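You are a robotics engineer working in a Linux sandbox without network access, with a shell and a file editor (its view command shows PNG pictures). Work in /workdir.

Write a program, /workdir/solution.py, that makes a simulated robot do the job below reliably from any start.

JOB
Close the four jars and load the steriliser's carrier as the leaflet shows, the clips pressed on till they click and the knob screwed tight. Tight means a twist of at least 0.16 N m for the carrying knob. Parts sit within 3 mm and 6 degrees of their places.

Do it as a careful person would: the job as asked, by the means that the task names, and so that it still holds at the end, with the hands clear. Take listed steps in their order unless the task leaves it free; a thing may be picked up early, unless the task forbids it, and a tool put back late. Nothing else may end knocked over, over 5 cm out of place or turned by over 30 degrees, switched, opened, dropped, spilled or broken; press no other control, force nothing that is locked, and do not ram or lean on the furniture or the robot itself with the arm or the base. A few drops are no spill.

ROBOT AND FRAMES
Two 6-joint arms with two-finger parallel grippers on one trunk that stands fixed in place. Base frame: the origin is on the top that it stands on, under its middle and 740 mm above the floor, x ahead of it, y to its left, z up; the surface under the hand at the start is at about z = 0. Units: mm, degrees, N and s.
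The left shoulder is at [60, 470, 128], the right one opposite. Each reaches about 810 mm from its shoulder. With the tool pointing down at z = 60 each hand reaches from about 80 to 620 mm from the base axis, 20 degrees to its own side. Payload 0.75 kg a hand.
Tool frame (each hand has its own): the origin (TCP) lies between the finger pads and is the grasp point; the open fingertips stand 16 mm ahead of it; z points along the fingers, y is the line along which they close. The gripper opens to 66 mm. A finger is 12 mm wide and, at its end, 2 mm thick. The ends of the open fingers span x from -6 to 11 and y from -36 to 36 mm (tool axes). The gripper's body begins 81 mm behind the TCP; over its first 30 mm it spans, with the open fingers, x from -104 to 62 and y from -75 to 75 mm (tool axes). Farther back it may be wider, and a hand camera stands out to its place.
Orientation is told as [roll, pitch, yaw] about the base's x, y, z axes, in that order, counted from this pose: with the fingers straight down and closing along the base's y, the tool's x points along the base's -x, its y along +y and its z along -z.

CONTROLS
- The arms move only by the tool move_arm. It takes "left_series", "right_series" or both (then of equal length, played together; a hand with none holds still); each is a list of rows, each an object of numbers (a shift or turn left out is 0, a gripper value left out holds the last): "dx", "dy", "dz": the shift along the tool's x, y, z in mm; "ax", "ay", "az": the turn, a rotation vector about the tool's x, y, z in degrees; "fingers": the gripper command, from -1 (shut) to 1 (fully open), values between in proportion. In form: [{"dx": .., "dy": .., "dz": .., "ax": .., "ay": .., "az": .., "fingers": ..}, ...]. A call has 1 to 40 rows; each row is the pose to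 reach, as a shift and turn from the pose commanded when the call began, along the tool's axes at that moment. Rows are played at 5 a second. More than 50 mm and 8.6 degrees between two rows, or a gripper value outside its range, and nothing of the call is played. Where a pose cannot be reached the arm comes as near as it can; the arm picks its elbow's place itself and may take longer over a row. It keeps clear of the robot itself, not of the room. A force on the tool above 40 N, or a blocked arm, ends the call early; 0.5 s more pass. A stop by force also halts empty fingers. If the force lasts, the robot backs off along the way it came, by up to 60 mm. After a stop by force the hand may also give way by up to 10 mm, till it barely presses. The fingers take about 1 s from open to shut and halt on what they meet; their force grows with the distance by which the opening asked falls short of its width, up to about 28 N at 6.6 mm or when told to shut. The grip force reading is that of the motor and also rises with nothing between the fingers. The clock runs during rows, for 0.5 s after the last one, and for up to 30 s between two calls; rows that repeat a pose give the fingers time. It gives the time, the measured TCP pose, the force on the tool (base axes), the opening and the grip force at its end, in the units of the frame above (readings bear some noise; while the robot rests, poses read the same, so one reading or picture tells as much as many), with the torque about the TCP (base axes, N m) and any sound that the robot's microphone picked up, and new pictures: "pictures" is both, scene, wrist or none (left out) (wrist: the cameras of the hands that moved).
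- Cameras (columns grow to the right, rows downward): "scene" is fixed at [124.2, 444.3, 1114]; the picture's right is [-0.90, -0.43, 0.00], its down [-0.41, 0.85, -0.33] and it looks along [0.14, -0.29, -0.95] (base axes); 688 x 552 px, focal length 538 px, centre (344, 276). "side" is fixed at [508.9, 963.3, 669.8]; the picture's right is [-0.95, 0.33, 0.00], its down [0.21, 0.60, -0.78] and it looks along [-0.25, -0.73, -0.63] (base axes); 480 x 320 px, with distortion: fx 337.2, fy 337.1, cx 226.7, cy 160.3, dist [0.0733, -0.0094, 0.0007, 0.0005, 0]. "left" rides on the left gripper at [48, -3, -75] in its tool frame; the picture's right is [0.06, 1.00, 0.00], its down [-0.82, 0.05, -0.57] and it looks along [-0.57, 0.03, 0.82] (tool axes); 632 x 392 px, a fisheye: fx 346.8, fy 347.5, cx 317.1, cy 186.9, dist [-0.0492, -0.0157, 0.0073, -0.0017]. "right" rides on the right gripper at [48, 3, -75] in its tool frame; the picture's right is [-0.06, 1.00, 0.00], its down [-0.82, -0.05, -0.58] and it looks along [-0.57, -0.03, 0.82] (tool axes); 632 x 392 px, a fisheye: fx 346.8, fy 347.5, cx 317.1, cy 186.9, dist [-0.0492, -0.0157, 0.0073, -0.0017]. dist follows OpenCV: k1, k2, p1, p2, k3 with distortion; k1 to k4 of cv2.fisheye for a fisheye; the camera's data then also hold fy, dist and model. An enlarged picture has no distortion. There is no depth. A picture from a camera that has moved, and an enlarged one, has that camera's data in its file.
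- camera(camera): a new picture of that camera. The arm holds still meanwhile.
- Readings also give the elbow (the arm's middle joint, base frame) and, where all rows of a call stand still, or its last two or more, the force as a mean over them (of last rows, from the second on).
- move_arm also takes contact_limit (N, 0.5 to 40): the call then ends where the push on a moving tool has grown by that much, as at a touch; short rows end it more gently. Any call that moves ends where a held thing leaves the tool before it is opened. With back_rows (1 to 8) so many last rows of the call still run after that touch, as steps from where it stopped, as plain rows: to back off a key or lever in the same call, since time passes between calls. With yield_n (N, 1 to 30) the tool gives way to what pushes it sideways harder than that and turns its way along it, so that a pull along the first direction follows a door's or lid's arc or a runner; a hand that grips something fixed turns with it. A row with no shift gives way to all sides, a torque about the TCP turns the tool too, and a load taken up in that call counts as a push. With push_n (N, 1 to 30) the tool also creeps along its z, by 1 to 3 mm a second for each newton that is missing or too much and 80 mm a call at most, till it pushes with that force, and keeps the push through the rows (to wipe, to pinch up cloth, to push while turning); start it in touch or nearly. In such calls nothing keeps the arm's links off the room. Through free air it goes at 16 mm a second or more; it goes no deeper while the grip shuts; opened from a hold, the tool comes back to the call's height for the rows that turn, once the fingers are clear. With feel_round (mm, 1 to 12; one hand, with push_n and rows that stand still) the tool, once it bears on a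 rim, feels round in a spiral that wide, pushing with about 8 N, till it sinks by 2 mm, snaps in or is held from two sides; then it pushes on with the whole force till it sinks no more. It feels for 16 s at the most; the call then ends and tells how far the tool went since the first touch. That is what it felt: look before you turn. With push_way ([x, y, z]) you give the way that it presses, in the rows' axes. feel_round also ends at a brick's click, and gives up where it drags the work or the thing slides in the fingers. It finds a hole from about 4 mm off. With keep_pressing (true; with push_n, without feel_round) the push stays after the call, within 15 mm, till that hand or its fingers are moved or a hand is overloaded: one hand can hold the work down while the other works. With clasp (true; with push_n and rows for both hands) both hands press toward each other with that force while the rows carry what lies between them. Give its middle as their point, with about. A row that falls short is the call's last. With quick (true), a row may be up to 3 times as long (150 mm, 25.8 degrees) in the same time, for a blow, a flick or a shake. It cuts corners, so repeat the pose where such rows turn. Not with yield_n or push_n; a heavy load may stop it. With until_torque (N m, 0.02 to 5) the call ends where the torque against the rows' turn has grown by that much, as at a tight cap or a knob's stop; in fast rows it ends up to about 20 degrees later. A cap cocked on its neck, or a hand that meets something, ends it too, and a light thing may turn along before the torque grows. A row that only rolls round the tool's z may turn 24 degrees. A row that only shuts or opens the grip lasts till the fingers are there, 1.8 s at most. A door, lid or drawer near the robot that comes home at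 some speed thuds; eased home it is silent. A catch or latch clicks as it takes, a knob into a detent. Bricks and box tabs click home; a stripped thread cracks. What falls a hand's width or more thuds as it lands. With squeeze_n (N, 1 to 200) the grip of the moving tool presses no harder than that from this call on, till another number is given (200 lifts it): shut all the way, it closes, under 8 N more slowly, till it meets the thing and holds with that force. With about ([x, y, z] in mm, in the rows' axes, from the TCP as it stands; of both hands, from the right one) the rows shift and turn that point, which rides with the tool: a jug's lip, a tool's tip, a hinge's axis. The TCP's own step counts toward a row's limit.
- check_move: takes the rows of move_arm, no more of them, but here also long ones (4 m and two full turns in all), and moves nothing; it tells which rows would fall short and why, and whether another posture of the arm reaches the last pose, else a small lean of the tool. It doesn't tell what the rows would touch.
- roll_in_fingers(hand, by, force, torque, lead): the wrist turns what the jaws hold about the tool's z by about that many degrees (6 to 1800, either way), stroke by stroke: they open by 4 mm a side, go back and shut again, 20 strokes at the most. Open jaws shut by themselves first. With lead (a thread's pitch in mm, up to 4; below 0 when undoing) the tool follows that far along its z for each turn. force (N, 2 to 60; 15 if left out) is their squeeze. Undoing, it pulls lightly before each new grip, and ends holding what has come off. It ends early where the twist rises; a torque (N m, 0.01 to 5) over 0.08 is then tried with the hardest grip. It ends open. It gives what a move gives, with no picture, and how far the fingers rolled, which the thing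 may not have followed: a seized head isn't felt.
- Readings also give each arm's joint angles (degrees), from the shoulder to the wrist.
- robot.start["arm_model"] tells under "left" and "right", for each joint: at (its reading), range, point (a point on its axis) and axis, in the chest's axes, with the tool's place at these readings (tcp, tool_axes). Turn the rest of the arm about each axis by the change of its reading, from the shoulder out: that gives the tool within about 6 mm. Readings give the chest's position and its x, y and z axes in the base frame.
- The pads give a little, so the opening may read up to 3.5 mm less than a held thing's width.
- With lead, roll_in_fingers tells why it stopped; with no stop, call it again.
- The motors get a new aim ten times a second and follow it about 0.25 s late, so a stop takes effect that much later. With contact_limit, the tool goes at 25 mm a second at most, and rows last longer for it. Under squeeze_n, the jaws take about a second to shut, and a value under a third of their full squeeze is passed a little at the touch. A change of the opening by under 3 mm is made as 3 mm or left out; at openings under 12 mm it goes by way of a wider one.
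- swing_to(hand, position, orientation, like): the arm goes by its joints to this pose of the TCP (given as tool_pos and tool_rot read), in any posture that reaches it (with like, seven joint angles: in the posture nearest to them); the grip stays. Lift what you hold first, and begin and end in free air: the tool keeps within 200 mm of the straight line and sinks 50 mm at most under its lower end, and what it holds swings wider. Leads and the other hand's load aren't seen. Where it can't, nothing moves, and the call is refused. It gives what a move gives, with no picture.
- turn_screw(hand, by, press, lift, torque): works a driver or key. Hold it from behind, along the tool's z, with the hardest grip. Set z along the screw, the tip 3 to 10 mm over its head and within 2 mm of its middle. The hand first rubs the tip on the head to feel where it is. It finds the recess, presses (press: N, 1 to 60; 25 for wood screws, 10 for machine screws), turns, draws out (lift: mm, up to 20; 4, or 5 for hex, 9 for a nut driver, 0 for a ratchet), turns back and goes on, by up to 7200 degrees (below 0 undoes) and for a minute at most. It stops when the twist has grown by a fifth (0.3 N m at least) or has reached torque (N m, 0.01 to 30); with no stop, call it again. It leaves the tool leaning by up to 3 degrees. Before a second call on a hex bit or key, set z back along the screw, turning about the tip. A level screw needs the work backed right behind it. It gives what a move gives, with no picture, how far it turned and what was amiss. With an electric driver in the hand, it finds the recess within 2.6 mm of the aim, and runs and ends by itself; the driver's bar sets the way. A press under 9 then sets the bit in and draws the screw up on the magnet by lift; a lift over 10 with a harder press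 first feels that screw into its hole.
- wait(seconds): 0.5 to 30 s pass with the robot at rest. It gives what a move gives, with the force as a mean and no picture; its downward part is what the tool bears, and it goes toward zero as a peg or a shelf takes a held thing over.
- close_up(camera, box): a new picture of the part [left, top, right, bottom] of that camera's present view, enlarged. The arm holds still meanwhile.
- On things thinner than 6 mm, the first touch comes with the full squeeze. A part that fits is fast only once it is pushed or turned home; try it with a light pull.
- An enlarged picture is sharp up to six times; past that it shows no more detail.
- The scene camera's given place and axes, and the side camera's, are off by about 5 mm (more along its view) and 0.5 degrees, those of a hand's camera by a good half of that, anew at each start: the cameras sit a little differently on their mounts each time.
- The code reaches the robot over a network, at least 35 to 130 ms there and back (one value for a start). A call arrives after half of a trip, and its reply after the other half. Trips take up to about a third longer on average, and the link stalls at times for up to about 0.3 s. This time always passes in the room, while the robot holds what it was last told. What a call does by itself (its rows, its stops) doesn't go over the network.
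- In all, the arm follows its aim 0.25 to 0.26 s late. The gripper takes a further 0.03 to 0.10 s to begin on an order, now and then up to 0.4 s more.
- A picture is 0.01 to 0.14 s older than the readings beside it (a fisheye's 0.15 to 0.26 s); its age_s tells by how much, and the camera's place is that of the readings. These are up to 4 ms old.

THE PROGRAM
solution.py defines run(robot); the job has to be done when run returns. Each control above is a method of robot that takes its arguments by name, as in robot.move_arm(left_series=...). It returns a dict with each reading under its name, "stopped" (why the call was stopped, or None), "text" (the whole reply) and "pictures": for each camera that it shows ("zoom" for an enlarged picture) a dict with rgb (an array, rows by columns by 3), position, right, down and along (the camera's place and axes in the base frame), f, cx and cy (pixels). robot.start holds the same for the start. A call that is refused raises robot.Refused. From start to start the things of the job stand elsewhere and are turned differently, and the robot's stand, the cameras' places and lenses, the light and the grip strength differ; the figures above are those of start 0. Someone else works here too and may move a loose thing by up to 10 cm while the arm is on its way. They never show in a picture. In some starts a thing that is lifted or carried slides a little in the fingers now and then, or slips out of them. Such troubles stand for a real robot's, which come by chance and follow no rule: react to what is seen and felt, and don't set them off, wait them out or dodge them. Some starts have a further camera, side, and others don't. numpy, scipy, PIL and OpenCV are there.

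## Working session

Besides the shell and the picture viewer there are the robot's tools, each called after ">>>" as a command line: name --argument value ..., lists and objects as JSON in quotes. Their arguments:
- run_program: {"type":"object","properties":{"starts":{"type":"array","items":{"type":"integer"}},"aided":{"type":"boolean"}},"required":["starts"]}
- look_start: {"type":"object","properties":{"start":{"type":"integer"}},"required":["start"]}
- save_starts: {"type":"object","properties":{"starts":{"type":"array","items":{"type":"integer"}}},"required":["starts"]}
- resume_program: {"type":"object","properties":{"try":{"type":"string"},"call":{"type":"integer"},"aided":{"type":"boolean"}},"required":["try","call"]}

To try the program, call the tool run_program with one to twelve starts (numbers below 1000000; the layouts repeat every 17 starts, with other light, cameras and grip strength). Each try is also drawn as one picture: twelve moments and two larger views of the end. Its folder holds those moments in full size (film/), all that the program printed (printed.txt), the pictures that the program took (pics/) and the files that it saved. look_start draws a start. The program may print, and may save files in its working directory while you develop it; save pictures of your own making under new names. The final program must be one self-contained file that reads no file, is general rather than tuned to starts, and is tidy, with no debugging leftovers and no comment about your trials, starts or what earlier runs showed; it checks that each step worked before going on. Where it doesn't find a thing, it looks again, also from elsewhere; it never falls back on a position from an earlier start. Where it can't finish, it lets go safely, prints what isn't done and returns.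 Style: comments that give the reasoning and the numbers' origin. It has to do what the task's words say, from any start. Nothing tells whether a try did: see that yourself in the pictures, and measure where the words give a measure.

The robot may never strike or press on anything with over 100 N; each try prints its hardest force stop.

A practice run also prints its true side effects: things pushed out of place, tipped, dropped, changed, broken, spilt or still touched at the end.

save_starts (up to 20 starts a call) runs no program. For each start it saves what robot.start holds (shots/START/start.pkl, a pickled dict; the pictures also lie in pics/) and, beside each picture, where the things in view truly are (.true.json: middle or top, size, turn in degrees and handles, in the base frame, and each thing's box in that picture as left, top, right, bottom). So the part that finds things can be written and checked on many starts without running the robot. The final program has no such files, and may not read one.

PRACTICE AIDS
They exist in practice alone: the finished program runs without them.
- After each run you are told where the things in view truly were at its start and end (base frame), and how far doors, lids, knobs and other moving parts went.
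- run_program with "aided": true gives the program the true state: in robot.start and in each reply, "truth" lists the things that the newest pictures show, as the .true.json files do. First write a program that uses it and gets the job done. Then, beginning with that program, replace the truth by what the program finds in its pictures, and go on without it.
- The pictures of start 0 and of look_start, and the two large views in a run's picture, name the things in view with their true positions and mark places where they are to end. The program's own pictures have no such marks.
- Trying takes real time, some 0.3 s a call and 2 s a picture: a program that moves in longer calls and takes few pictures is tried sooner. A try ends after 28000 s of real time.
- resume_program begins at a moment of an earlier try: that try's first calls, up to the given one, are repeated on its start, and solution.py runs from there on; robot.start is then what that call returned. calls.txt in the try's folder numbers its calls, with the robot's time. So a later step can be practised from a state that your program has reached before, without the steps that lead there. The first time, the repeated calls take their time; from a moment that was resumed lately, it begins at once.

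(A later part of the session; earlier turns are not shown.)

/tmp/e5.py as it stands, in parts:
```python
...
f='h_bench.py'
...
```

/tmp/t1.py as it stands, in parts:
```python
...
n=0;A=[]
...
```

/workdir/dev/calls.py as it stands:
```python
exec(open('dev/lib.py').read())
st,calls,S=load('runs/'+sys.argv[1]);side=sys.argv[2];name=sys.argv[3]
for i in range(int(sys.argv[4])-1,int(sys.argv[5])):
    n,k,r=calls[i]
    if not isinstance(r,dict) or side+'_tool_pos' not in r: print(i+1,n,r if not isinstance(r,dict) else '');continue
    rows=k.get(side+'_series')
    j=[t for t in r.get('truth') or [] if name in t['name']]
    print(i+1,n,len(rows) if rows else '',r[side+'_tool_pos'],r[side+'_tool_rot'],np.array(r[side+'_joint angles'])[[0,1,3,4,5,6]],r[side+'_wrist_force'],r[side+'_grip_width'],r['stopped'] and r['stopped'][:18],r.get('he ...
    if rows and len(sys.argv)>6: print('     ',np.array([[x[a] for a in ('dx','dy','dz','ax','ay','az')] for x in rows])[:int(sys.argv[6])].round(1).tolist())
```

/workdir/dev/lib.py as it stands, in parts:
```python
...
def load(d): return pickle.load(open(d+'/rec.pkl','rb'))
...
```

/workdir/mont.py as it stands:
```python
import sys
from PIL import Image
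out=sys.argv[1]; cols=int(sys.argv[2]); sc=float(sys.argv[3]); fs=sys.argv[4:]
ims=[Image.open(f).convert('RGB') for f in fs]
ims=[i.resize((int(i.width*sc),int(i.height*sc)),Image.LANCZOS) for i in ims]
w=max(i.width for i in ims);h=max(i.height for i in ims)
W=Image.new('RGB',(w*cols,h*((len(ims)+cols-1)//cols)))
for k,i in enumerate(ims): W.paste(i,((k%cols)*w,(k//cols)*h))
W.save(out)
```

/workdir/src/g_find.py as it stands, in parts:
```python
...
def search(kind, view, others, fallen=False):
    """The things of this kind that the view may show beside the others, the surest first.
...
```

```bash
cd /workdir && python3 mont.py /tmp/m.png 4 0.5 runs/046_start290/v0215* runs/046_start290/v0217* runs/046_start290/v0225* runs/046_start290/v0227*; L(){ awk -v a=$2 -v b=$3 '{n=substr($1,2)+0} n>=a&&n<=b' runs/046_start$1/out.txt | grep -v "cal \|settle" | cut -c1-${4:-170}; }; grep -n "damson" runs/046_start290/out.txt | head -3 | cut -c1-200; L 290 227 250 | head -12; echo 286; L 286 305 322; python3 dev/calls.py 046_start286 right seal 314 321 | cut -c1-170
```

```text
9:[22]   found damson jar ['[486. 421.  29.] 0.42/0.35']
82:[88] damson jar [ 521.36  440.44   25.66  109.59   26.76 -113.9 ]
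173:[215] measure damson jar moved [ 1.05 -6.82  0.96  0.02 -0.02 -0.38] score 0.21 seen 1.00
[227] measure damson jar moved [ 7.   29.31 -3.49 -0.67  0.4  -0.61] score 0.27 seen 1.00
[227] TROUBLE the damson jar is not where it was ['  File "solution.py", line 2174, in look_at', '           ~~~~~~~~~~~~^^^^^^^^^^^^^^^^^^^^^^^^^^^^^', '    raise Lost(t
[227] look_around [489.49 414.4    0.  ] ['damson jar']
[231]   found damson jar ['[470. 417.  39.] 0.80/0.97']
[237] EXAMINE damson jar [469.65 417.46  38.5 ] {0} [] score 0.70 [470.18 418.74   0.68   0.34  -0.25  -0.18] 0.422072189179082
[237]    truth damson jar [478.0, 416.0, 41.0] 30.0 0 [0.0, 81.0]
[237] plan [('left', 0, 0, [146.0, 76.0])] 1.07
[241] measure damson jar moved [-0.22 -0.68  0.44 -0.19  0.03 -0.38] score 0.92 seen 1.00
[248] measure damson jar moved [-0.06 -0.24  0.15 -0.09  0.07 -0.08] score 0.92 seen 1.00
[249]   in 8 [ 0.66 -0.63  0.64]
[250]   in 0 [-0.69 -0.29  0.75]
286
[308]   down -1.5 [ 0.51 -0.03  0.27] [2.8, 3.7, 9.7] None None
[313] measure seal moved [-0.2  -0.06  0.68 -0.76  0.92  0.  ] score 0.98 seen 1.00
[313] LET GO seal [ 0.13 -0.29  0.73] 0.2617474240854847 0.9677337722479199
[313]    truth rubber seal [283.0, -45.0, 92.0] 42.0 0 [90.0, 94.0]
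[318]   press [0.22 0.71 0.4 ] [1.3, 3.7, 12.3] None None
[319]   press [0.18 0.43 0.04] [-1.9, -3.7, 0.7] stopped (right hand): the force on the tool passed its limit at 51 N (the readings are from after the stop); the commande
[319]   press [0.18 0.43 0.04] [-1.9, -3.7, 0.7] stopped (right hand): the force on the tool passed its limit at 51 N (the readings are from after the stop); the commande
314 move_arm 3 [282.6, -58.5, 195.9] [1.5, 3.1, 40.7] [60.5 24.  62.6  2.5 95.8 20. ] [-4.9, -9.3, -4.3] 49.6 None  [376.0, -57.0, 92.0]
315 move_arm 14 [279.8, -53.1, 127.9] [3.3, -0.3, 111.3] [ 61.2  25.5  73.3   2.3  83.6 -50.4] [-1.8, -2.8, 1.0] 49.6 None  [376.0, -57.0, 92.0]
316 swing_to  [278.9, -53.4, 127.9] [2.8, 0.1, 111.7] [ 61.6  25.3  73.6   1.7  83.3 -50.4] [6.8, 12.2, 1.0] 49.6 None  [376.0, -57.0, 92.0]
317 swing_to  [280.2, -53.6, 120.3] [3.2, -0.5, 111.3] [ 61.1  25.6  74.6   2.4  81.9 -50.6] [0.6, 0.6, 3.1] 49.6 None  [376.0, -57.0, 92.0]
318 swing_to  [280.5, -53.2, 112.8] [3.2, -0.6, 111.3] [ 61.1  25.9  75.6   2.5  80.6 -50.7] [1.3, 3.7, 12.3] 50.0 None  [376.0, -57.0, 92.0]
319 swing_to  [280.4, -53.5, 112.4] [3.0, -0.5, 111.4] [ 61.1  25.8  75.8   2.4  80.4 -50.8] [-1.9, -3.7, 0.7] 50.0 stopped (right han  [376.0, -57.0, 92.0]
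320 swing_to  [280.3, -53.6, 112.6] [3.1, -0.5, 111.4] [ 61.1  25.8  75.8   2.4  80.5 -50.7] [-1.1, -0.8, -1.3] 50.0 None  [376.0, -57.0, 92.0]
321 move_arm 3 [280.2, -54.1, 133.1] [3.2, -0.5, 111.5] [ 61.1  25.1  73.    2.4  84.2 -50.7] [1.0, 0.7, -5.3] 49.6 None  [376.0, -57.0, 92.0]
```

View /tmp/m.png

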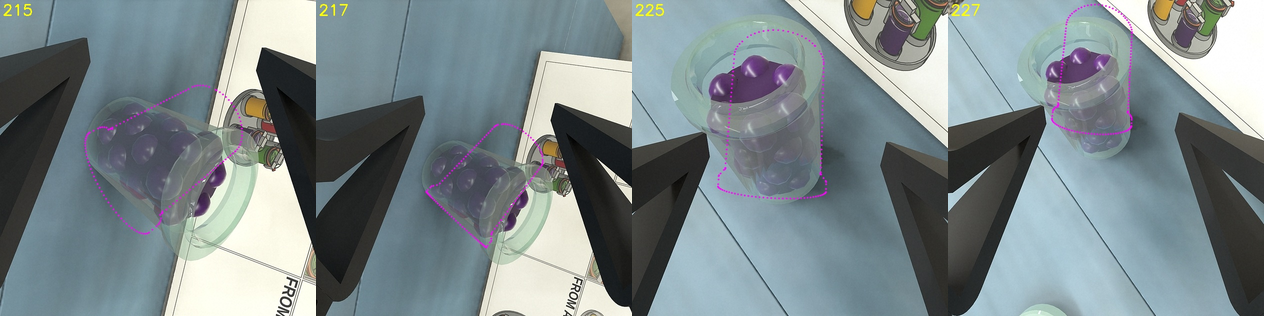

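```bash
cd /workdir && sed -n 140,400p src/h_bench.py; sed -n 1,22p runs/046_start290/out.txt | cut -c1-200
```

```text
        return [(*other.pose[:2, 3], 27, other.points[:, 2].max()) for other in self.all(*JARS, LID)
                if lean(other.pose) < 10 and length((other.pose - thing.pose)[:2, 3]) > 20]

    def from_edge(self, poses):
        """How far these poses are inside the table's edge."""
        cells = (np.searchsorted(axis[:-1], poses[..., i, 3]) for i, axis in enumerate((PLAN_X, PLAN_Y)))
        return -self.table[tuple(cells)]

    def bulk(self, arm):
        """The balls that ride with this hand, and the blocks that they have to keep clear of."""
        return hand_balls(arm.opening), self.blocks()

    def go_by_joints(self, arm, posture, pace=40):
        arm.go(route(arm, posture, *self.bulk(arm)), pace)

    def go_to(self, arm, tool):
        self.go_by_joints(arm, arm.solve(tool))

    # ----- clearing the view

    def park(self, arm, waist=90):
        """Fold the arm over its foot and swing it aside, out of the other's way and the camera's."""
        waist = np.copysign(waist, SHOULDERS[arm.side][1, 3])
        if arm not in self.parked:
            self.go_by_joints(arm, np.array([arm.joints[0], *FOLDED]))
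        if abs(arm.joints[0] - waist) > 5:
            arm.go([[arm.joints[0], *FOLDED], [waist, *FOLDED]])
        self.parked.add(arm)

    def stow(self, arm):
        """Swing the arm behind the table, where it hides the least from the scene camera."""
        self.park(arm, 155)
        arm.go([[arm.joints[0], -15, 100, 0, 95, 0]])

    def clear_view(self):
        for arm in sorted(self.arms, key=lambda arm: arm in self.parked):
            self.stow(arm)

    def use(self, arm):
        """Only one arm works at a time, so that the two never meet."""
        for other in set(self.arms) - self.parked - {arm}:
            self.park(other)
        if arm in self.parked:
            arm.go([[arm.joints[0], *FOLDED], [0, *FOLDED]])
            self.parked.remove(arm)

    # ----- the scene camera

    def without_robot(self, view):
        view.hide(grid([-45, 45], [-45, 45], [0, 60]), 2)
        for arm in self.arms:
            upper, fore, tool = arm.links(arm.joints)
            for link, corners in ((SHOULDERS[arm.side], grid([-75, 75], [-75, 75], [-128, -40])),
                                  (SHOULDERS[arm.side] @ turn("z", 45), grid([-80, 80], [-80, 80], [-128])),
                                  (upper, grid([-25, 25], [-40, 40], [0, 300])),
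                                  (upper, grid([-20, 90], [-50, 50], [265, 335])),
                                  (fore, grid([0, 300], [-25, 25], [-25, 25])),
                                  (tool, grid([-100, 55], [-25, 25], [-135, -80])),
                                  (tool, grid([-30, 30], [-70, 70], [-200, -60])),
                                  (tool, grid([-15, 15], [-1, 1], [-60, 16]) * [1, arm.opening / 2 + 10, 1])):
                view.hide(apply(link, corners), 2)
        return view

    def close_up(self, points):
        box = self.scene.box_round(points, 8, self.scene.size[0] / self.scene.size[1])
        shot = self.robot.close_up(camera="scene", box=box)["pictures"]["zoom"]
        return self.without_robot(View(shot).at(self.scene.pose))

    def overview(self):
        """The scene picture three times enlarged, pieced together from nine close-ups."""
        whole = self.robot.camera(camera="scene")["pictures"]["scene"]
        (width, height), centre = self.scene.size, 3 * self.scene.centre
        canvas = np.zeros((3 * height, 3 * width, 3), np.uint8)
        for left, top in itertools.product(*(np.linspace(0, size * 2 // 3, 3, dtype=int) for size in (width, height))):
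            box = [int(v) for v in (left, top, min(width, left + width // 3 + 1), top + height // 3)]
            tile = View(self.robot.close_up(camera="scene", box=box)["pictures"]["zoom"])
            # Each close-up has its own exposure, which would leave edges at the seams.
            gain = whole["rgb"][box[1]:box[3], box[0]:box[2]].mean() / tile.rgb.mean()
            zoom = 3 * self.scene.focal[0] / tile.focal[0]
            cv2.warpAffine((tile.rgb * gain).clip(0, 255).astype(np.uint8),
                           np.column_stack([zoom * np.eye(2), centre - zoom * tile.centre]),
                           canvas.shape[1::-1], canvas, cv2.INTER_LINEAR, cv2.BORDER_TRANSPARENT)
        view = View(dict(whole, rgb=canvas, f=3 * self.scene.focal[0], fy=3 * self.scene.focal[1], cx=centre[0], cy=centre[1]))
        SAVE.setdefault('overviews',[]).append(pack(self.without_robot(view.at(self.scene.pose))))  # DEV
        return self.without_robot(view.at(self.scene.pose))

    def measure_carrier(self, rough):
        """The empty carrier's exact pose. Since it stands level, it also shows the scene camera's error."""
        view = self.close_up(rough.points)
        fit = locate(CARRIER_SHAPE, view, [nudge(rough.pose, [0, 0, z, 0, 0, yaw])
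                                           for z in (0, -8, 8) for yaw in (0, -2, 2)], [8, 8, 10, 0.7, 0.7, 5], 4, 0.8)
        # Only the tube tells one quarter turn from another.
        fit = max((Fit(CARRIER_SHAPE, [view], fit.pose @ turn("z", quarter), [2, 2, 5, 0.5, 0.5, 2])
                   for quarter in (0, 90, 180, 270)), key=lambda fit: fit.score)
        log('scene carrier',to_six(fit.pose),fit.score)  # DEV
        if fit.score < 0.7:
            raise Trouble("the carrier is not clearly seen")
        self.scene.pose = levelled(fit.pose) @ inverse(fit.pose) @ self.scene.pose
        return Thing(CARRIER, levelled(fit.pose))

    # ----- finding everything

    def missing(self):
        return [kind for kind in KINDS if len(self.all(kind)) < kind.count]

    def add_from(self, view):
        """Take up the missing things that the view shows, and tell where else they may be."""
        hints = []
        for kind in self.missing():
            found = search(kind, view, self.things)[:kind.count - len(self.all(kind))]
            log('  found',kind.name,['%s %.2f/%.2f'%(t.middle.round(),t.cue,t.score) for t,_ in found])  # DEV
            self.things += [thing for thing, margin in found if margin >= 0]
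            hints += [thing.middle for thing, margin in found if margin < 0]
        # Until the tall things have been found, they may stand anywhere.
        self.unsafe = [] if self.all(THERMOMETER) and self.all(LEAFLET) else [ANYWHERE]
        return hints

    def postures_over(self, spot, distances, slants):
        """The nearer arm that can look at the spot, and its postures for that, the steepest first."""
        for arm in sorted(self.arms, key=lambda arm: length(SHOULDERS[arm.side][:3, 3] - spot)):
            postures = viewpoints(arm, spot, distances, slants, self.blocks())
            if len(postures):
                self.use(arm)
                steepness = unit(arm.camera(postures)[:, :3, 3] - spot)[:, 2] - np.abs(postures[:, 5]) / 2000
                return arm, postures[np.argsort(-steepness)]
        return None, []

    def picture_from(self, arm, posture, points=None):
        self.go_by_joints(arm, posture)
        if arm.opening < FULL_OPENING - 3:      # shut fingers hide the middle of the view
            arm.set_fingers(FULL_OPENING)
        return arm.picture(points)

    def views_of(self, spots):
        """A wide picture from a hand's camera of each spot that an arm gets over."""
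        for spot in spots:
            arm, postures = self.postures_over(spot, [330, 400], [0, 15, 30])
            if arm:
                log('look_around',spot,[k.name for k in self.missing()])  # DEV
                yield self.picture_from(arm, postures[0])

    @staticmethod
    def spots_left(view):
        """Spots all over the table; first those of which this view shows the least."""
        spots = grid([120, 330, 540], np.arange(-600, 601, 200), [0])
        blind = ndimage.uniform_filter(1.0 - plan_view(view, 0)[1], 100)
        return spots[np.argsort(-blind[np.searchsorted(PLAN_X, spots[:, 0]), np.searchsorted(PLAN_Y, spots[:, 1])])]

    def set_up(self):
        """Find the things and calibrate both arms."""
        self.unsafe = [ANYWHERE]
        self.clear_view()
        view = self.overview()
        rough = search(CARRIER, view, [])
        if not rough:
            raise Trouble("the carrier is not seen")
        self.things = [self.measure_carrier(rough[0][0])]
        view = view.at(self.scene.pose)
        view.layers = {}
        self.table = off_table(view)
        spots = [*self.add_from(view), *self.spots_left(view)]
        log('missing',[k.name for k in self.missing()])  # DEV
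        for arm in self.arms:
            self.use(arm)
            Calibration(arm, self.carrier.pose).run(self.blocks())
        for view in self.views_of(itertools.takewhile(lambda _: self.missing(), spots)):
            SAVE.setdefault('looks',[]).append(pack(view))  # DEV
            self.add_from(view)
        self.unsafe = []
        snap(self);[log(t.kind.name,to_six(t.pose)) for t in self.things]  # DEV

    # ----- finding a thing again

    def two_views(self, thing):
        """Close pictures of a thing's place, from above and from about 30 degrees aside."""
        spot, reach = thing.middle * [1, 1, 0] + 15 * UP, np.ptp(thing.kind.points, axis=0).max() / 2 + 20
        arm, postures = self.postures_over(spot, np.array([170, 230, 300]) + 0.7 * reach, [12, 30, 45, 55])
        if not arm:
            return []
        eyes, square, pillars = arm.camera(postures)[:, :3, 3], grid([-1, 0, 1], [-1, 0, 1], [0]), self.pillars(thing)
        hidden = np.array([1 - unobstructed(spot + 15 * square, eye, pillars).mean() for eye in eyes])
        sights, first = unit(eyes - spot), np.argmin(hidden + np.linspace(0, 1, len(eyes)))
        aside = np.argmin(travel(postures - postures[first]) / 60 + 8 * np.abs(sights @ sights[first] - 0.85) + 6 * hidden)
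        outline = np.vstack([spot + reach * square, thing.points])
        return [self.picture_from(arm, posture, outline) for posture in postures[[first, aside]]]

    def examine(self, thing):
        """Tell whether the thing lies here, and find how: after a fall it may lean or be overturned.

        One picture allows many poses, so a second one has to bear the pose out.
        """
        views, shape, best = self.two_views(thing), thing.kind.shape, (0, thing.pose)
        levels = {0, *(6 * round(part[-1] / 6) for other in self.things for part in other.blocks()
                       if part[-1] < 130 and beside(*thing.middle[:2], part) < 10)}
        shifts = grid(np.arange(-24, 25, 3), np.arange(-24, 25, 3), [0])
        for tips, tilt in (([], 2), ([14, 30], 12)):
            if not views or best[0] > thing.kind.enough[2] + 0.2:
                break
            for start in scan(shape, views[0], ways_to_lie(thing, levels, tips), shifts, 3, 10, ()):
                middle = Thing(thing.kind, start).middle
                first = Fit(shape, views[:1], start, about(middle, start, [6, 6, 8, tilt, tilt, 10]),
                            widths=np.geomspace(3, 0.3, 8) * views[0].scale(start))
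                second = locate(shape, views[1], [first.pose], about(middle, first.pose, [2, 2, 3, 2, 2, 2]), 4, 1,
                                views[1].pose[:3, :3], keep=1, centred=True)
                score = min(first.judged().score, second.judged().score) * (min(first.seen, second.seen) > 0.4)
                best = max(best, (score, second.pose), key=lambda pair: pair[0])
            log('EXAMINE',thing.kind.name,thing.middle,levels,tips,'score %.2f'%best[0],to_six(best[1]),lean(best[1]));[show(v,shape,best[1]) for v in views];truth(thing.kind.name,thing.middle)  # DEV
        thing.pose = best[1]
        return best[0] > thing.kind.enough[2]

    def sightings(self, kind, lost):
        """Where a missing thing may lie: close to where it was lost, or else anywhere on the table."""
        others = [thing for thing in self.things if thing.kind is not kind]
        outside = [thing for thing in others if length((thing.pose - self.carrier.pose)[:2, 3]) > 107]

        def in_view(view, hidden, doubt):
            SAVE.setdefault('finds',[]).append((kind.name,pack(view),[(t.kind.name,t.pose) for t in self.things]))  # DEV
            found = search(kind, view, hidden, fallen=True)
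            log('  found',kind.name,['%s %.2f/%.2f'%(t.middle.round(),t.cue,t.score) for t,_ in found])  # DEV
            return [thing for thing, margin in found
                    if margin > -doubt and not any(thing.near(known, 25) for known in self.all(kind))][:2]

        # It may also have fallen into the carrier, but the glints there pass for much, so that comes last.
        close = list(self.views_of([lost.middle * [1, 1, 0]] if lost else []))
        for view in close:
            yield from in_view(view, others, 0.3)
        if lost:
            yield Thing(kind, lost.pose)
        self.clear_view()
        overview = self.overview()
        spots = self.spots_left(overview)
        yield from in_view(overview, others, 0.2)
        for view in [*close, overview]:
            yield from in_view(view, outside, 0.3)
        for view in self.views_of(spots):
            yield from in_view(view, others, 0.2)
            yield from in_view(view, outside, 0.05)

    def find(self, kind, lost=None):
        """Search till one more thing of this kind is found, or there is nowhere left to look."""
        # It may have been moved by 10 cm, and stand in the way there.
        self.unsafe = [block(*lost.middle[:2], np.ptp(kind.points[:, 2]) + 6, 130)] if lost else []
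        # What has been lost at one place again and again is likely a shadow or a glint.
        ruled_out = [thing for thing in self.lost if thing.kind is kind
                     and sum(other.kind is kind and other.near(thing, 10) for other in self.lost) > 3]
        try:
            for thing in self.sightings(kind, lost):
                if not any(length((thing.middle - other.middle)[:2]) < 12 for other in ruled_out):
                    ruled_out.append(copy.copy(thing))
                    if self.examine(thing) and not any(thing.near(known, 8) for known in self.all(kind)):
                        self.things.append(thing)
                        return
        finally:
            self.unsafe = []


[22] scene carrier [183.09  20.86   1.39   0.3    0.24 168.5 ] 0.9265697357410205
[22]   found leaflet ['[629. 333. 131.] 0.42/0.99']
[22]   found stand ['[ 563. -115.   23.] 0.77/0.81']
[22]   found seal ['[ 243. -444.   17.] 0.78/0.96', '[ 242. -276.   17.] 0.76/0.95', '[ 242. -360.   17.] 0.76/0.95', '[ 242. -192.   17.] 0.78/0.94']
[22]   found rack ['[ 248. -318.    2.] 0.24/0.98']
[22]   found cherry jar ['[484. 252.  39.] 0.61/0.70']
[22]   found bean jar ['[437.  23.  39.] 0.69/0.62']
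[22]   found mirabelle jar ['[254. 524.  39.] 0.57/0.68']
[22]   found damson jar ['[486. 421.  29.] 0.42/0.35']
[22]   found lid ['[ 38. 261.   9.] 0.66/0.91', '[340. 315.   9.] 0.71/0.88', '[426. 154.   9.] 0.78/0.86', '[177. 274.   9.] 0.65/0.90']
[22]   found knob ['[ 617. -275.   17.] 0.94/0.86']
[22]   found thermometer ['[ 564. -115.   98.] 0.95/0.96']
[22]   found clip ['[  74. -177.    7.] 0.45/0.78', '[ 453. -419.    7.] 0.33/0.80', '[ 360. -182.    7.] 0.31/0.74', '[ 450. -484.    7.] 0.38/0.68']
[22] missing []
[53] cal left 0.86 0.95
[53] cal miss [0.05]
[53] cal left 0.9 0.97
[53] cal miss [0.18 0.17]
[53] cal left 0.89 0.95
[53] cal miss [0.74 0.84 0.73]
[53] cal left 0.9 0.96
[53] cal miss [0.98 0.81 0.94 0.51]
```

```bash
cd /workdir && cat src/g_find.py
```

```text
# ---------------------------------------------------------------------------------------------
# Finding things anywhere on the table
# ---------------------------------------------------------------------------------------------
# Colour proposes places, and the fit of the edges decides. Colours are first balanced so that the
# table has this one, which takes out each camera's cast and brightness.
TABLE_COLOUR = np.array([122.0, 138.0, 144.0])
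PLAN_STEP = 2.0
PLAN_X, PLAN_Y = np.arange(-60, 860, PLAN_STEP), np.arange(-780, 780, PLAN_STEP)


def close_to(values, wanted, width):
    return np.exp(-0.5 * ((values - wanted) / width) ** 2)


def has_hue(wanted, width, vivid=0.42):
    """The hue counts in full from the saturation vivid on."""
    def cue(colours):
        hue, saturation, _ = cv2.split(cv2.cvtColor(colours, cv2.COLOR_RGB2HSV))
        return close_to(wrap(hue - wanted), 0, width) * np.clip(1.4 * saturation / vivid - 0.4, 0, 1)
    return cue


def has_tint(red, blue, width):
    """For pale things: red and blue are given as parts of green."""
    def cue(colours):
        r, g, b = cv2.split(colours + 4)
        return close_to(r / g, red, width) * close_to(b / g, blue, width)
    return cue


def is_bright(colours):
    return np.clip((brightness(colours) - 148) / 25, 0, 1)


def is_dark(colours):
    return np.clip((100 - colours.mean(-1)) / 35, 0, 1)


def is_rough(colours):
    """Bare steel mirrors the table's colour, and shows only by its glints and shadows."""
    smooth = cv2.medianBlur(colours.clip(0, 255).astype(np.uint8), 21)
    return np.clip(length(colours - smooth) / 30 - 0.3, 0, 1)


class Rest:
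    """A way to lie: the pose over the middle of the thing's patch of colour, that patch's height,
    and the turns about the upright that look different."""

    def __init__(self, pose, height, turns=np.arange(0, 360, 8)):
        self.pose, self.height, self.turns = pose, height, turns


class Kind:
    """What the things of one sort look like, and how they may lie.

    cue rates colours, and patch is the ring (inner and outer radius) that it fills. The rests in
    fallen, and fallen_cue, are only for a thing that may have slipped from the fingers. A thing
    counts as seen when its cue and its edges reach the first two numbers in enough. The third is
    for the edges in a close look, where chance fits do worse, but mirroring steel and glass too.
    """

    def __init__(self, name, count, shape, cue, patch, enough, rests, fallen=(), fallen_cue=None, spread=12, step=2):
        self.name, self.count, self.shape, self.cue, self.patch = name, count, shape, cue, patch
        self.enough, self.rests, self.fallen, self.fallen_cue = enough, rests, fallen, fallen_cue or cue
        self.spread, self.step = spread, step
        self.points = np.vstack([[0, 0, 0], shape.edges[:, POINT]])


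def upright(height, turns=(0,)):
    return Rest(np.eye(4), height, turns)


def overturned(angle, middle, height):
    """The pose of a thing that is tipped over, with this point of its axis at this height."""
    return shift(0, 0, height) @ turn("y", angle) @ shift(0, 0, -middle)


# The flange is wider than the body, so a jar on its side lifts its mouth by 2 degrees.
JAR_ON_SIDE = Rest(overturned(87.8, 40, 27.2), 45)
LID_ON_EDGE, LID_OVERTURNED = Rest(overturned(90, 11, 28.5), 12), Rest(overturned(180, 17, 0), 12, [0])
KNOB_ON_SIDE = Rest(overturned(90, 22, 18), 28)
CLIP_ON_SIDE = Rest(shift(0, 0, 7) @ turn("x", 90) @ shift(0, 0, 6), 7)
CLIP_ON_LEGS = Rest(shift(0, 0, 23.4), 7, np.arange(0, 180, 8))
WOOD = has_hue(33, 12)

LEAFLET = Kind("leaflet", 1, LEAFLET_SHAPE, is_bright, (0, 210), (0.1, 0.4),
               [Rest(shift(-70), 60, np.arange(-15, 16, 3))], spread=112, step=8)
CARRIER = Kind("carrier", 1, CARRIER_SHAPE, has_tint(1.02, 0.98, 0.05), (0, 105), (0.3, 0.5, 0.5),
               [upright(16, np.arange(0, 90, 3))])
STAND = Kind("stand", 1, stand_shape(), WOOD, (0, 40), (0.6, 0.6), [upright(25, np.arange(0, 90, 6))])
RACK = Kind("rack", 1, RACK_SHAPE, WOOD, (0, 170), (0.06, 0.5), [upright(6, np.arange(0, 180, 4))], spread=96, step=8)
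SEAL = Kind("seal", 4, seal_shape(), has_hue(16, 9), (22, 29), (0.35, 0.6, 0.48), [Rest(shift(0, 0, 16), 20)],
            [Rest(np.eye(4), 3)])
# The fruit is vivid in the open mouth, and dull through the glass of a jar that has fallen over.
JARS = [Kind(name + " jar", 1, JAR_SHAPE, has_hue(hue, width), (0, 25), (0.25, 0.35, 0.36), [upright(45), JAR_ON_SIDE],
             [Rest(overturned(180, 81, 0), 45, [0])], has_hue(hue, width, dull))
        for name, hue, width, dull in (("cherry", 358, 14, 0.25), ("bean", 100, 22, 0.16),
                                       ("mirabelle", 47, 10, 0.4), ("damson", 282, 25, 0.1))]
LID = Kind("lid", 4, LID_SHAPE, has_tint(0.92, 0.95, 0.04), (0, 28), (0.25, 0.6, 0.6), [upright(12)],
           [LID_OVERTURNED, LID_ON_EDGE])
KNOB = Kind("knob", 1, KNOB_SHAPE, is_dark, (0, 18), (0.6, 0.55, 0.55), [upright(28)],
            [Rest(overturned(180, 33, 0), 28, [0]), KNOB_ON_SIDE])
THERMOMETER = Kind("thermometer", 1, THERMOMETER_SHAPE, has_hue(4, 12), (0, 9), (0.4, 0.6, 0.56),
                   [Rest(shift(0, 0, 6), 185, [0])], [Rest(overturned(89.5, 177, 8.5), 10, np.arange(0, 360, 2))])
CLIP = Kind("clip", 4, clip_shape(), is_rough, (0, 34), (0.19, 0.57, 0.48), [CLIP_ON_SIDE, CLIP_ON_LEGS],
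            [Rest(shift(0, 0, 10.4) @ turn("x", 180), 7, np.arange(0, 180, 8))])
# Big and plain things come first, since what they cover is left out when looking for the rest.
KINDS = [CARRIER, LEAFLET, STAND, SEAL, RACK, *JARS, LID, KNOB, THERMOMETER, CLIP]


class Thing:
    def __init__(self, kind, pose):
        self.kind, self.pose = kind, pose

    @property
    def points(self):
        return apply(self.pose, self.kind.points)

    @property
    def middle(self):
        return (self.points.min(0) + self.points.max(0)) / 2

    def near(self, other, distance):
        return length(self.middle - other.middle) < distance

    def shape_from(self, eye):
        end_on = abs(unit(eye - self.middle) @ self.pose[:3, 2]) > 0.75
        return FLANGE_SHAPE if self.kind in JARS and end_on else self.kind.shape

    def blocks(self):
        yaw, top = bearing(self.pose[:3, 0]), self.points[:, 2].max()
        if self.kind is CARRIER:
            (x, y, _), tube = apply(self.pose, [[0, 0, 0], [0, TUBE_Y, 0]])
            return [block(x, y, FLOOR, 107), block(x, y, RIM_TOP, 107, wall=4.1), block(*tube[:2], TUBE_TOP, 11.2),
                    block(x, y, WASHER_TOP, 9), block(x, y, STUD_TOP, 4),
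                    *(block(*ring[:2, 3], RING_TOP, 29.8, wall=1.9) for ring in self.pose @ RINGS)]
        if self.kind is LEAFLET:    # steps that cover its slope and its back leg
            return [block(*apply(self.pose, [[150 + front / 2, 0, 0]])[0, :2], (front + 15) * 1.73, 0,
                          (150 - front / 2, 212), yaw) for front in range(0, 150, 15)]
        if self.kind is SEAL and lean(self.pose) < 10:
            ring, tab = apply(self.pose, [[0, 0, 0], [34, 0, 0]])
            return [block(*ring[:2], top, 28.6), block(*tab[:2], top, 7)]
        if self.kind in (*JARS, LID, KNOB, THERMOMETER) and lean(self.pose) < 10:
            return [block(*self.middle[:2], top, np.ptp(self.points[:, 0]) / 2)]
        centre, size, angle = cv2.minAreaRect(self.points[:, :2].astype(np.float32))
        return [block(*centre, 16 if self.kind is RACK else top, 0, np.divide(size, 2), angle)]


def plan_view(view, height):
    """The balanced colours on a level plane, seen from above, and where the picture shows them."""
    def make():
        pixels = view.pixels(grid(PLAN_X, PLAN_Y, [height])).reshape(len(PLAN_X), len(PLAN_Y), 2)
        soft = view.layer("soft", lambda: cv2.GaussianBlur(view.colours, (0, 0), 1.0))
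        colours, shown = cv2.remap(soft, pixels.astype(np.float32), None, cv2.INTER_LINEAR), view.shows(pixels)
        middle = shown & (np.abs(PLAN_X - 330) < 280)[:, None] & (np.abs(PLAN_Y) < 580)
        bluer = colours[middle] if middle.any() else TABLE_COLOUR[None]
        bluer = bluer[bluer[:, 2] - bluer[:, 0] >= np.median(bluer[:, 2] - bluer[:, 0])]
        return (colours * TABLE_COLOUR / np.median(bluer, 0)).astype(np.float32), shown, pixels
    return view.layer(("plan", height), make)


def off_table(view):
    """For each place of the plan, how far it lies beyond the table's edge; below 0 on the table."""
    def make():
        colours, shown, _ = plan_view(view, 0)
        bare = shown & (has_tint(0.887, 1.042, 0.05)(colours) > 0.3) & (colours[..., 1] > 80)
        wide = cv2.morphologyEx(bare.astype(np.uint8), cv2.MORPH_OPEN, np.ones((13, 13)))
        outline = np.zeros_like(wide)
        if wide.any():
            cv2.fillConvexPoly(outline, cv2.convexHull(cv2.findNonZero(wide)), 1)
        beyond = PLAN_STEP * (ndimage.distance_transform_edt(1 - outline) - ndimage.distance_transform_edt(outline))
        robot = np.min([beside(PLAN_X[:, None], PLAN_Y, part) for part in ROBOT_BLOCKS], 0)
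        return np.where(robot > 5, beyond, np.inf)
    return view.layer("table", make)


def patches(kind, cue, view, cover, height):
    """The places where the kind's colour makes its patch at this height, and how clearly it does."""
    inner, outer = kind.patch
    colours, _, pixels = plan_view(view, height)
    span = np.arange(-(outer + 20) // PLAN_STEP, (outer + 20) // PLAN_STEP + 1) * PLAN_STEP
    radius = np.hypot(span[:, None], span)
    patch = (radius >= inner) & (radius <= outer)
    round_it = (radius < inner - 6) | (np.abs(radius - outer - 12) < 6)
    # A tall thing may lean out over the edge, while the floor's pattern would pass for low ones.
    free = cover.shows(pixels) & (off_table(view) < min(20, 3 * height - 30))
    rating = cv2.filter2D(cue(colours).astype(np.float32) * free, -1, patch / patch.sum() - round_it / round_it.sum()) * free
    peaks = np.argwhere((rating == ndimage.maximum_filter(rating, outer)) & (rating > kind.enough[0]))
    return [(PLAN_X[i], PLAN_Y[j], rating[i, j]) for i, j in peaks[np.argsort(-rating[tuple(peaks.T)])][:3 * kind.count]]


def search(kind, view, others, fallen=False):
    """The things of this kind that the view may show beside the others, the surest first.

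    Each comes with the margin by which its edges fit better than they have to.
    """
    rests, cue = ([*kind.rests, *kind.fallen], kind.fallen_cue) if fallen else (kind.rests, kind.cue)
    cover = view.at(view.pose)
    for other in others:
        if {kind, other.kind} not in ({SEAL, RACK}, {THERMOMETER, STAND}):
            cover.hide(other.points, 4 * view.scale(other.pose))
    found = []
    for height in {rest.height for rest in rests}:
        for x, y, clearness in patches(kind, cue, view, cover, height):
            fits = {rest: locate(kind.shape, cover, shift(x, y) @ turn("z", rest.turns) @ rest.pose,
                                 [3 * kind.step, 3 * kind.step, 6, 0.4, 0.4, 10], kind.spread, kind.step)
                    for rest in rests if rest.height == height}
            rest = max(fits, key=lambda rest: fits[rest].score + 0.08 * (rest is rests[0]))
            # Its height is better known from how it rests than from its size in the picture.
            fit, sight = fits[rest], fits[rest].pose[:3, 3] - view.eye
            thing = Thing(kind, shift(*(sight * (rest.pose[2, 3] - fit.pose[2, 3]) / sight[2])) @ fit.pose)
            thing.cue, thing.score, thing.seen = clearness, fit.score, fit.seen  # DEV
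            found.append((thing, fit.score - kind.enough[1] - (fit.seen < 0.45), fit.score + 0.3 * clearness))
    view.layers = {"table": off_table(view)}      # the others are large, and few are needed twice
    found.sort(key=lambda entry: (entry[1] < 0, -entry[2]))
    return [(thing, margin) for i, (thing, margin, _) in enumerate(found)
            if not any(thing.near(better, 25) for better, _, _ in found[:i])]


def tab_turn(view, pose):
    """The turn that brings a seal's tab to where the picture shows the ring's colour beside the ring."""
    angles = np.arange(-180, 180)
    ring, tabs = (view.pixels(apply(pose @ turn("z", angles), grid(*spans, [2.5])))
                  for spans in (([25.8], [0]), ([32, 35, 38], [-4, -2, 0, 2, 4])))
    hue = np.median(cv2.cvtColor(view.sample(view.colours, ring), cv2.COLOR_RGB2HSV)[..., 0])
    filled = np.mean(has_hue(hue, 6)(view.sample(view.colours, tabs)) * view.shows(tabs), 1)
    return angles[ndimage.gaussian_filter1d(filled, 2, mode="wrap").argmax()] if filled.max() > 0.5 else 0


def ways_to_lie(thing, levels, tips):
    """The poses at this thing's place: in each of its rests, on each level, and leaning by the tips."""
    kind = thing.kind
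    rested = np.vstack([turn("z", rest.turns) @ rest.pose for rest in (*kind.rests, *kind.fallen)])
    poses = np.vstack([rested, *(turn("z", around) @ turn("y", tip) @ turn("z", -around) @ rested
                                 for tip in tips for around in range(0, 360, 45))])
    points = apply(poses, kind.points[::5])
    low, high = points.min(1), points.max(1)
    aside = thing.middle[:2] - (low + high)[:, :2] / 2
    return np.vstack([shift(*aside.T, level - low[:, 2]) @ poses for level in levels])
```

```bash
cd /workdir && cat > /tmp/t42.py <<'E'
import pickle,numpy as np,glob,re,collections
S=collections.defaultdict(list);F=collections.defaultdict(list);tilts=collections.Counter()
for d in sorted(glob.glob('runs/03[7-9]_*')+glob.glob('runs/04[0-9]_*')):
    try: L=open(d+'/out.txt').read().split('\n')
    except: continue
    if not L[0].startswith('[2'): continue
    for i,l in enumerate(L):
        if re.match(r'\[\d+\] plan',l):
            ms=[];k=i+1
            while k<len(L) and not re.search(r'\] (plan|TROUBLE|gripped)|settle| in 8',L[k]):
                if '] measure' in L[k]: ms.append(L[k])
                k+=1
            if ms:
                name=re.search(r'measure (.*) moved',ms[0]).group(1);name=name.split()[-1]
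                sc=max(float(re.search(r'score ([\d.]+)',m).group(1)) for m in ms)
                end=[x for x in L[k:k+14] if re.search(r'TROUBLE|gripped',x)][:1]
                S[name].append((sc,d[5:]+L[i].split()[0],end[0].split('] ')[1][:34] if end else ''))
        if l.startswith('[22]   found') and 'jar' in l:
            for m in re.findall(r"\[([^\]']*)\] ([\d.]+)/([\d.]+)",l): F['jar'].append((float(m[2]),float(m[0].split()[-1]),d[5:],l.split()[2]))
    st=pickle.load(open(d+'/rec.pkl','rb'))[0]
    for t in st.get('truth') or []:
        if 'jar' in t['name'] and 'carrier' not in t['name']: tilts[t['tilt']]+=1
print(tilts)
E={'jar':.36,'seal':.48,'lid':.6,'clip':.48,'knob':.55,'thermometer':.56}
for k,v in S.items():
    a=np.array([x[0] for x in v]);print(k,len(a),np.percentile(a,[1,3,5,10,25,50]).round(2))
    if k in E: print('    ',[x for x in sorted(v) if E[k]-.005<=x[0]<E[k]+.15][:14])
print(sorted(F['jar'])[:14]);print([f for f in F['jar'] if f[1]<35])
E
python3 /tmp/t42.py
```

```text
Counter({0: 281, 89: 3})
clip 542 [0.2  0.61 0.63 0.65 0.67 0.7 ]
     [(0.48, '041_start272[1382]', 'TROUBLE the clip is not where it w'), (0.59, '037_start230[845]', 'TROUBLE the clip lies otherwise th'), (0.6, '038_start223[126]', 'gripped 27.4 27.6 skew -10'), (0.61, '038_start223[740]', 'gripped 26.9 28.4 skew 0'), (0.61, '040_start266[658]', 'gripped 26.8 32.9 skew 0'), (0.61, '041_start270[906]', 'gripped 26.7 32.7 skew 0'), (0.61, '041_start274[834]', 'gripped 27.0 32.7 skew -10'), (0.62, '037_start232[847]', 'gripped 26.8 32.9 skew 0'), (0.62, '038_start232[630]', 'gripped 26.8 32.8 skew 0'), (0.62, '040_start264[798]', 'gripped 26.9 33.2 skew 10'), (0.62, '041_start271[828]', 'gripped 26.9 33.1 skew 0')]
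jar 320 [0.1  0.21 0.44 0.69 0.76 0.84]
     [(0.38, '046_start290[211]', 'TROUBLE the left hand has met some'), (0.44, '038_start243[190]', 'gripped 49.9 28.1 skew 0')]
seal 329 [0.75 0.94 0.94 0.95 0.96 0.97]
     []
lid 270 [0.88 0.9  0.9  0.92 0.93 0.95]
     []
knob 91 [0.79 0.81 0.82 0.86 0.89 0.9 ]
     []
thermometer 69 [0.32 0.38 0.38 0.84 0.92 0.94]
     [(0.67, '038_start244[1115]', 'gripped 12.5 32.7 skew 0')]
[(0.21, 39.0, '041_start279', 'damson'), (0.22, 39.0, '040_start262', 'damson'), (0.3, 39.0, '040_start256', 'damson'), (0.35, 29.0, '046_start290', 'damson'), (0.44, 39.0, '037_start229', 'cherry'), (0.46, 39.0, '041_start275', 'cherry'), (0.49, 39.0, '037_start232', 'cherry'), (0.5, 39.0, '037_start229', 'damson'), (0.5, 39.0, '038_start232', 'cherry'), (0.5, 39.0, '046_start289', 'cherry'), (0.52, 39.0, '041_start280', 'cherry'), (0.53, 39.0, '041_start280', 'mirabelle'), (0.54, 39.0, '041_start276', 'cherry'), (0.55, 39.0, '037_start229', 'mirabelle')]
[(0.35, 29.0, '046_start290', 'damson')]
```

```bash
cd /workdir && python3 - <<'E'
import glob,json,collections,pickle
c=collections.Counter();n=set()
for f in glob.glob('shots/*/**/*.true.json',recursive=True):
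    d=json.load(open(f)); d=d if isinstance(d,list) else d.get('things',d)
    n.add(f.split('/')[1])
    for t in d:
        if t.get('tilt',0)>5 and 'clip' not in t['name']: c[(f.split('/')[1],t['name'],t['tilt'])]+=1
print(len(n),c)
for d in sorted(glob.glob('runs/0*')):
    try: st=pickle.load(open(d+'/rec.pkl','rb'))[0]
    except Exception: continue
    if st['t']<1:
        for t in st.get('truth') or []:
            if t['tilt']>5 and 'clip' not in t['name']: print(d,t['name'],t['tilt'],t['centre'])
E
```

```text
17 Counter({('5', 'cherry jar', 89): 4})
runs/013_start22 cherry jar 89 [150.0, 674.0, 25.0]
runs/014_start22 cherry jar 89 [150.0, 674.0, 25.0]
runs/033_start107 cherry jar 89 [150.0, 674.0, 25.0]
runs/035_start107 cherry jar 89 [150.0, 674.0, 25.0]
runs/038_start243 cherry jar 89 [150.0, 674.0, 25.0]
runs/039_start260 cherry jar 89 [150.0, 674.0, 25.0]
runs/041_start277 cherry jar 89 [150.0, 674.0, 25.0]
```

```bash
cd /workdir && L(){ awk -v a=$2 -v b=$3 '{n=substr($1,2)+0} n>=a&&n<=b' runs/046_start$1/out.txt | grep -v "cal \|settle\|scores" | cut -c1-${4:-150}; }; L 285 955 987 | grep -E "plan|in hand|measure";  python3 dev/calls.py 046_start285 right knob 987 992 | cut -c1-150; python3 dev/calls.py 046_start285 left knob 987 992 | cut -c1-150 | head -2; L 285 1060 1075; echo 293; L 293 355 460 | grep -E "plan|TROUBLE|EXAMINE|truth|gripped|in hand| in [08]|lift"; python3 dev/calls.py 046_start293 right seal 426 430 | cut -c1-150
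```

```text
[962] measure knob moved [ 0.56 -0.43  0.89 -0.11  0.16  0.49] score 0.90 seen 1.00
[967] measure knob moved [-0.15  0.25 -0.22  0.12  0.05 -0.6 ] score 0.84 seen 1.00
[975] in hand knob [-0.09  0.15 -1.03 -0.27 -0.28 -0.04] score 0.77 seen 0.57 open 33.4 slide [-0.32  0.07 -1.6  -0.27 -0.39 -0.04]
[978] measure carrier moved [-0.   -0.6  -0.06  0.05  0.08 -0.03] score 0.77 seen 0.22
[981] in hand knob [ 0.03  0.02 -0.17 -0.09 -0.11 -0.  ] score 0.78 seen 0.57 open 33.4 slide [-0.26  0.06 -1.76 -0.36 -0.51 -0.04]
987 swing_to  [57.7, -640.6, 277.1] [-0.2, -0.1, -90.0] [-90.5 -34.7 111.5  -0.2 103.1  -0.6] [0.7, -0.4, 0.4] 49.0 None  []
988 swing_to  [57.7, -640.6, 277.1] [-0.2, -0.2, -90.0] [-90.5 -34.7 111.5  -0.2 103.1  -0.6] [-0.6, 0.8, 0.1] 49.0 None  []
989 swing_to  [57.7, -640.6, 277.1] [-0.2, -0.2, -90.0] [-90.5 -34.7 111.5  -0.2 103.1  -0.6] [-0.6, -0.2, -0.2] 49.0 None  []
990 move_arm  [57.6, -640.6, 277.1] [-0.2, -0.2, -90.0] [-90.5 -34.7 111.5  -0.2 103.1  -0.6] [0.1, 0.3, 0.2] 49.0 None  []
991 move_arm  [57.6, -640.6, 277.1] [-0.2, -0.2, -90.0] [-90.6 -34.7 111.5  -0.2 103.1  -0.6] [0.5, -0.1, -0.1] 49.0 None  []
992 move_arm  [57.6, -640.6, 277.1] [-0.2, -0.2, -90.0] [-90.6 -34.7 111.5  -0.2 103.1  -0.6] [0.2, 0.9, 0.1] 49.0 None  []
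987 swing_to  [389.6, 50.7, 177.2] [-2.7, 0.4, -44.4] [ 50.8  40.3  38.5   2.7 101.3   6.9] [9.4, -11.2, 0.7] 33.4 None  []
988 swing_to  [388.8, 51.2, 174.2] [-2.7, -0.2, -44.7] [50.9 39.  41.4  2.7 99.2  6.6] [14.6, -18.2, 5.0] 33.4 None  []
[1064]   down 9.8 [ 0.51 -0.48 10.84] [14.1, -15.3, 3.6] None None
[1065]   down 4.5 [0.53 0.13 8.36] [11.6, -13.6, 4.4] None None
[1067] PULL -0.18885420863608715 [-12.5, 16.3, -13.1] 33.4
[1069] PLACED knob [0.  0.  8.5] 0.0 0.0 t 1670.3
[1074] measure knob moved [ 0.71 -0.07 -0.75 -0.01 -0.03  0.97] score 0.91 seen 1.00
[1074] KNOB left 0.0 -150 150 [ 0.71 -0.07  8.5 ]
293
[355] TROUBLE the right arm was stopped: stopped in row 17 (right hand): the held thing left the tool; the commanded pose is now the measured one ['  
[357] TROUBLE the seal is not where it was ['  File "solution.py", line 2728, in recover', '    ~~~~~~~~~~~~~~~~~^^', '    raise Lost(load.thing)']
[368] EXAMINE seal [ 377.   -134.93    1.41] {0} [] score 0.92 [ 377.84 -129.92    2.38   -9.36    3.95 -127.57] 8.181119501123243
[368]    truth rubber seal [370.0, -137.0, 6.0] -128.0 172 [-2.0, 14.0]
[368] plan [('right', 55, 0, [325.0, 56.0])] 1.86
[378]   in 8 [0.43 0.55 1.46]
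[379]   in 0 [ 0.15 -0.1   0.61]
[380] gripped 5.1 32.7 skew [0. 0.]
[381]   lift [0.7  0.55 0.14]
[383] in hand seal [-1.36 -0.37  0.07 -0.08 -0.01  1.04] score 0.97 seen 0.62 open 5.1 slide [ 0.23 -0.38  0.18 -0.08  0.54  1.04]
[390] in hand seal [ 0.01 -0.02  0.05 -0.   -0.03 -0.02] score 0.97 seen 0.62 open 5.1 slide [ 0.24 -0.4   0.23 -0.08  0.52  1.03]
[403]    truth rubber seal [325.0, 58.0, 93.0] 39.0 2 [90.0, 96.0]
[416]    truth rubber seal [325.0, 58.0, 92.0] 39.0 0 [90.0, 94.0]
[416]    truth rubber seal [325.0, 58.0, 92.0] 39.0 0 [90.0, 94.0]
[416] plan [('right', 111, 15, [417.0, 49.0])] 2.72
[426]   in 8 [-0.69  0.78  0.07]
[427]   in 0 [ 0.65 -1.18  0.68]
[428] gripped 5.2 0.2 skew [0. 0.]
[430]   lift [-0.47 -0.31 -0.39]
[432] in hand seal [-3.   -0.17 13.12 -0.72 -0.78 -2.2 ] score 0.97 seen 0.62 open 5.2 slide [-2.93 -0.33 14.07 -0.72 -0.68 -2.2 ]
[432] TROUBLE the seal hangs askew ['  File "solution.py", line 2219, in raise_load', '    ~~~~~~~~~~^^^^^^^^^^', '    raise Trouble(f"the {self.thing
[433] TROUBLE the seal is not where it was ['  File "solution.py", line 2728, in recover', '    ~~~~~~~~~~~~~~~~~^^', '    raise Lost(load.thing)']
[443] EXAMINE seal [ 318.34 -284.36   17.4 ] {0, 18} [] score 0.90 [ 323.86 -282.55   15.11   -0.     -0.34 -177.49] 0.21907157021637255
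[443]    truth rubber seal [313.0, -285.0, 18.0] -178.0 0 [16.0, 20.0]
[443] plan [('right', 72, 15, [417.0, 49.0])] 2.92
[454]   in 8 [ 0.51 -0.19  1.53]
[455]   in 0 [0.34 0.19 1.04]
[456] gripped 3.8 33.4 skew [0. 0.]
[457]   lift [-0.93 -0.16 -0.48]
[459] in hand seal [-1.29  0.79 -5.67 12.41  6.5  -0.44] score 0.95 seen 0.58 open 3.8 slide [-0.16  1.55  1.04 12.41  6.88 -0.4 ]
[459] TROUBLE the seal hangs askew ['  File "solution.py", line 2219, in raise_load', '    ~~~~~~~~~~^^^^^^^^^^', '    raise Trouble(f"the {self.thing
426 swing_to  [297.6, -260.2, 39.3] [0.0, 14.5, 58.4] [ 43.8  12.3 113.6  -3.9  68.3 -12.8] [0.6, 1.3, 3.3] 18.1 None  [427.0, 141.0, 92.0]
427 swing_to  [297.7, -263.8, 32.2] [-0.3, 14.5, 58.8] [ 43.5  12.7 114.7  -4.5  66.7 -13.1] [0.8, 1.3, 3.6] 18.1 None  [427.0, 141.0, 92.0]
428 move_arm 3 [299.1, -264.6, 33.0] [-0.3, 14.3, 58.9] [ 43.3  12.5 114.7  -4.5  66.6 -13.5] [-0.9, -0.9, 0.8] 5.2 stopped in row 1 (  [427.0, 141.0,
429 swing_to  [299.1, -264.6, 33.0] [-0.3, 14.3, 58.9] [ 43.3  12.5 114.7  -4.5  66.6 -13.5] [1.1, 1.3, 0.1] 5.2 None  [427.0, 141.0, 92.0]
430 move_arm 3 [298.6, -265.1, 46.6] [-0.3, 14.1, 58.8] [ 43.2  10.8 114.1  -4.3  68.8 -13.6] [0.4, -0.7, -6.5] 5.2 None  [427.0, 141.0, 92.0]
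```

```bash
cd /workdir && python3 - <<'E'
import glob,re
n=0
for d in sorted(glob.glob('runs/03[6-9]_*')+glob.glob('runs/04[0-9]_*')):
    try: L=open(d+'/out.txt').read().split('\n')
    except: continue
    P=[(i,l) for i,l in enumerate(L) if '] PULL' in l]
    n+=bool(P)
    if any(float(l.split()[2])>2 for i,l in P): print(d,[(round(float(l.split()[2]),1),re.sub(r'\s+',' ',L[i-1][9:70])) for i,l in P])
print(n)
E
```

```text
runs/039_start246 [(7.2, 'down 4.5 [ 0.33 -0.13 10.94] [9.5, -12.6, 7.1] None None'), (-0.2, 'down 4.5 [ 0.21 -0.16 8.06] [8.3, -10.7, 0.6] None None')]
runs/039_start252 [(7.6, 'own 4.5 [-2.16 0.87 11.2 ] [6.9, 16.1, 6.9] None None'), (-0.1, 'own 4.5 [-0.1 0.41 7.35] [9.9, 17.3, 6.0] None None')]
runs/046_start285 [(7.4, 'own 4.5 [-0.48 -1.13 8.78] [14.2, -16.4, 6.2] None None'), (6.3, 'down 4.5 [-0.8 -0.89 8.81] [13.3, -17.1, 7.2] None None'), (7.3, 'down 4.5 [-0.72 -0.63 8.55] [13.9, -17.0, 6.8] None None'), (-0.2, 'down 4.5 [0.53 0.13 8.36] [11.6, -13.6, 4.4] None None')]
66
```

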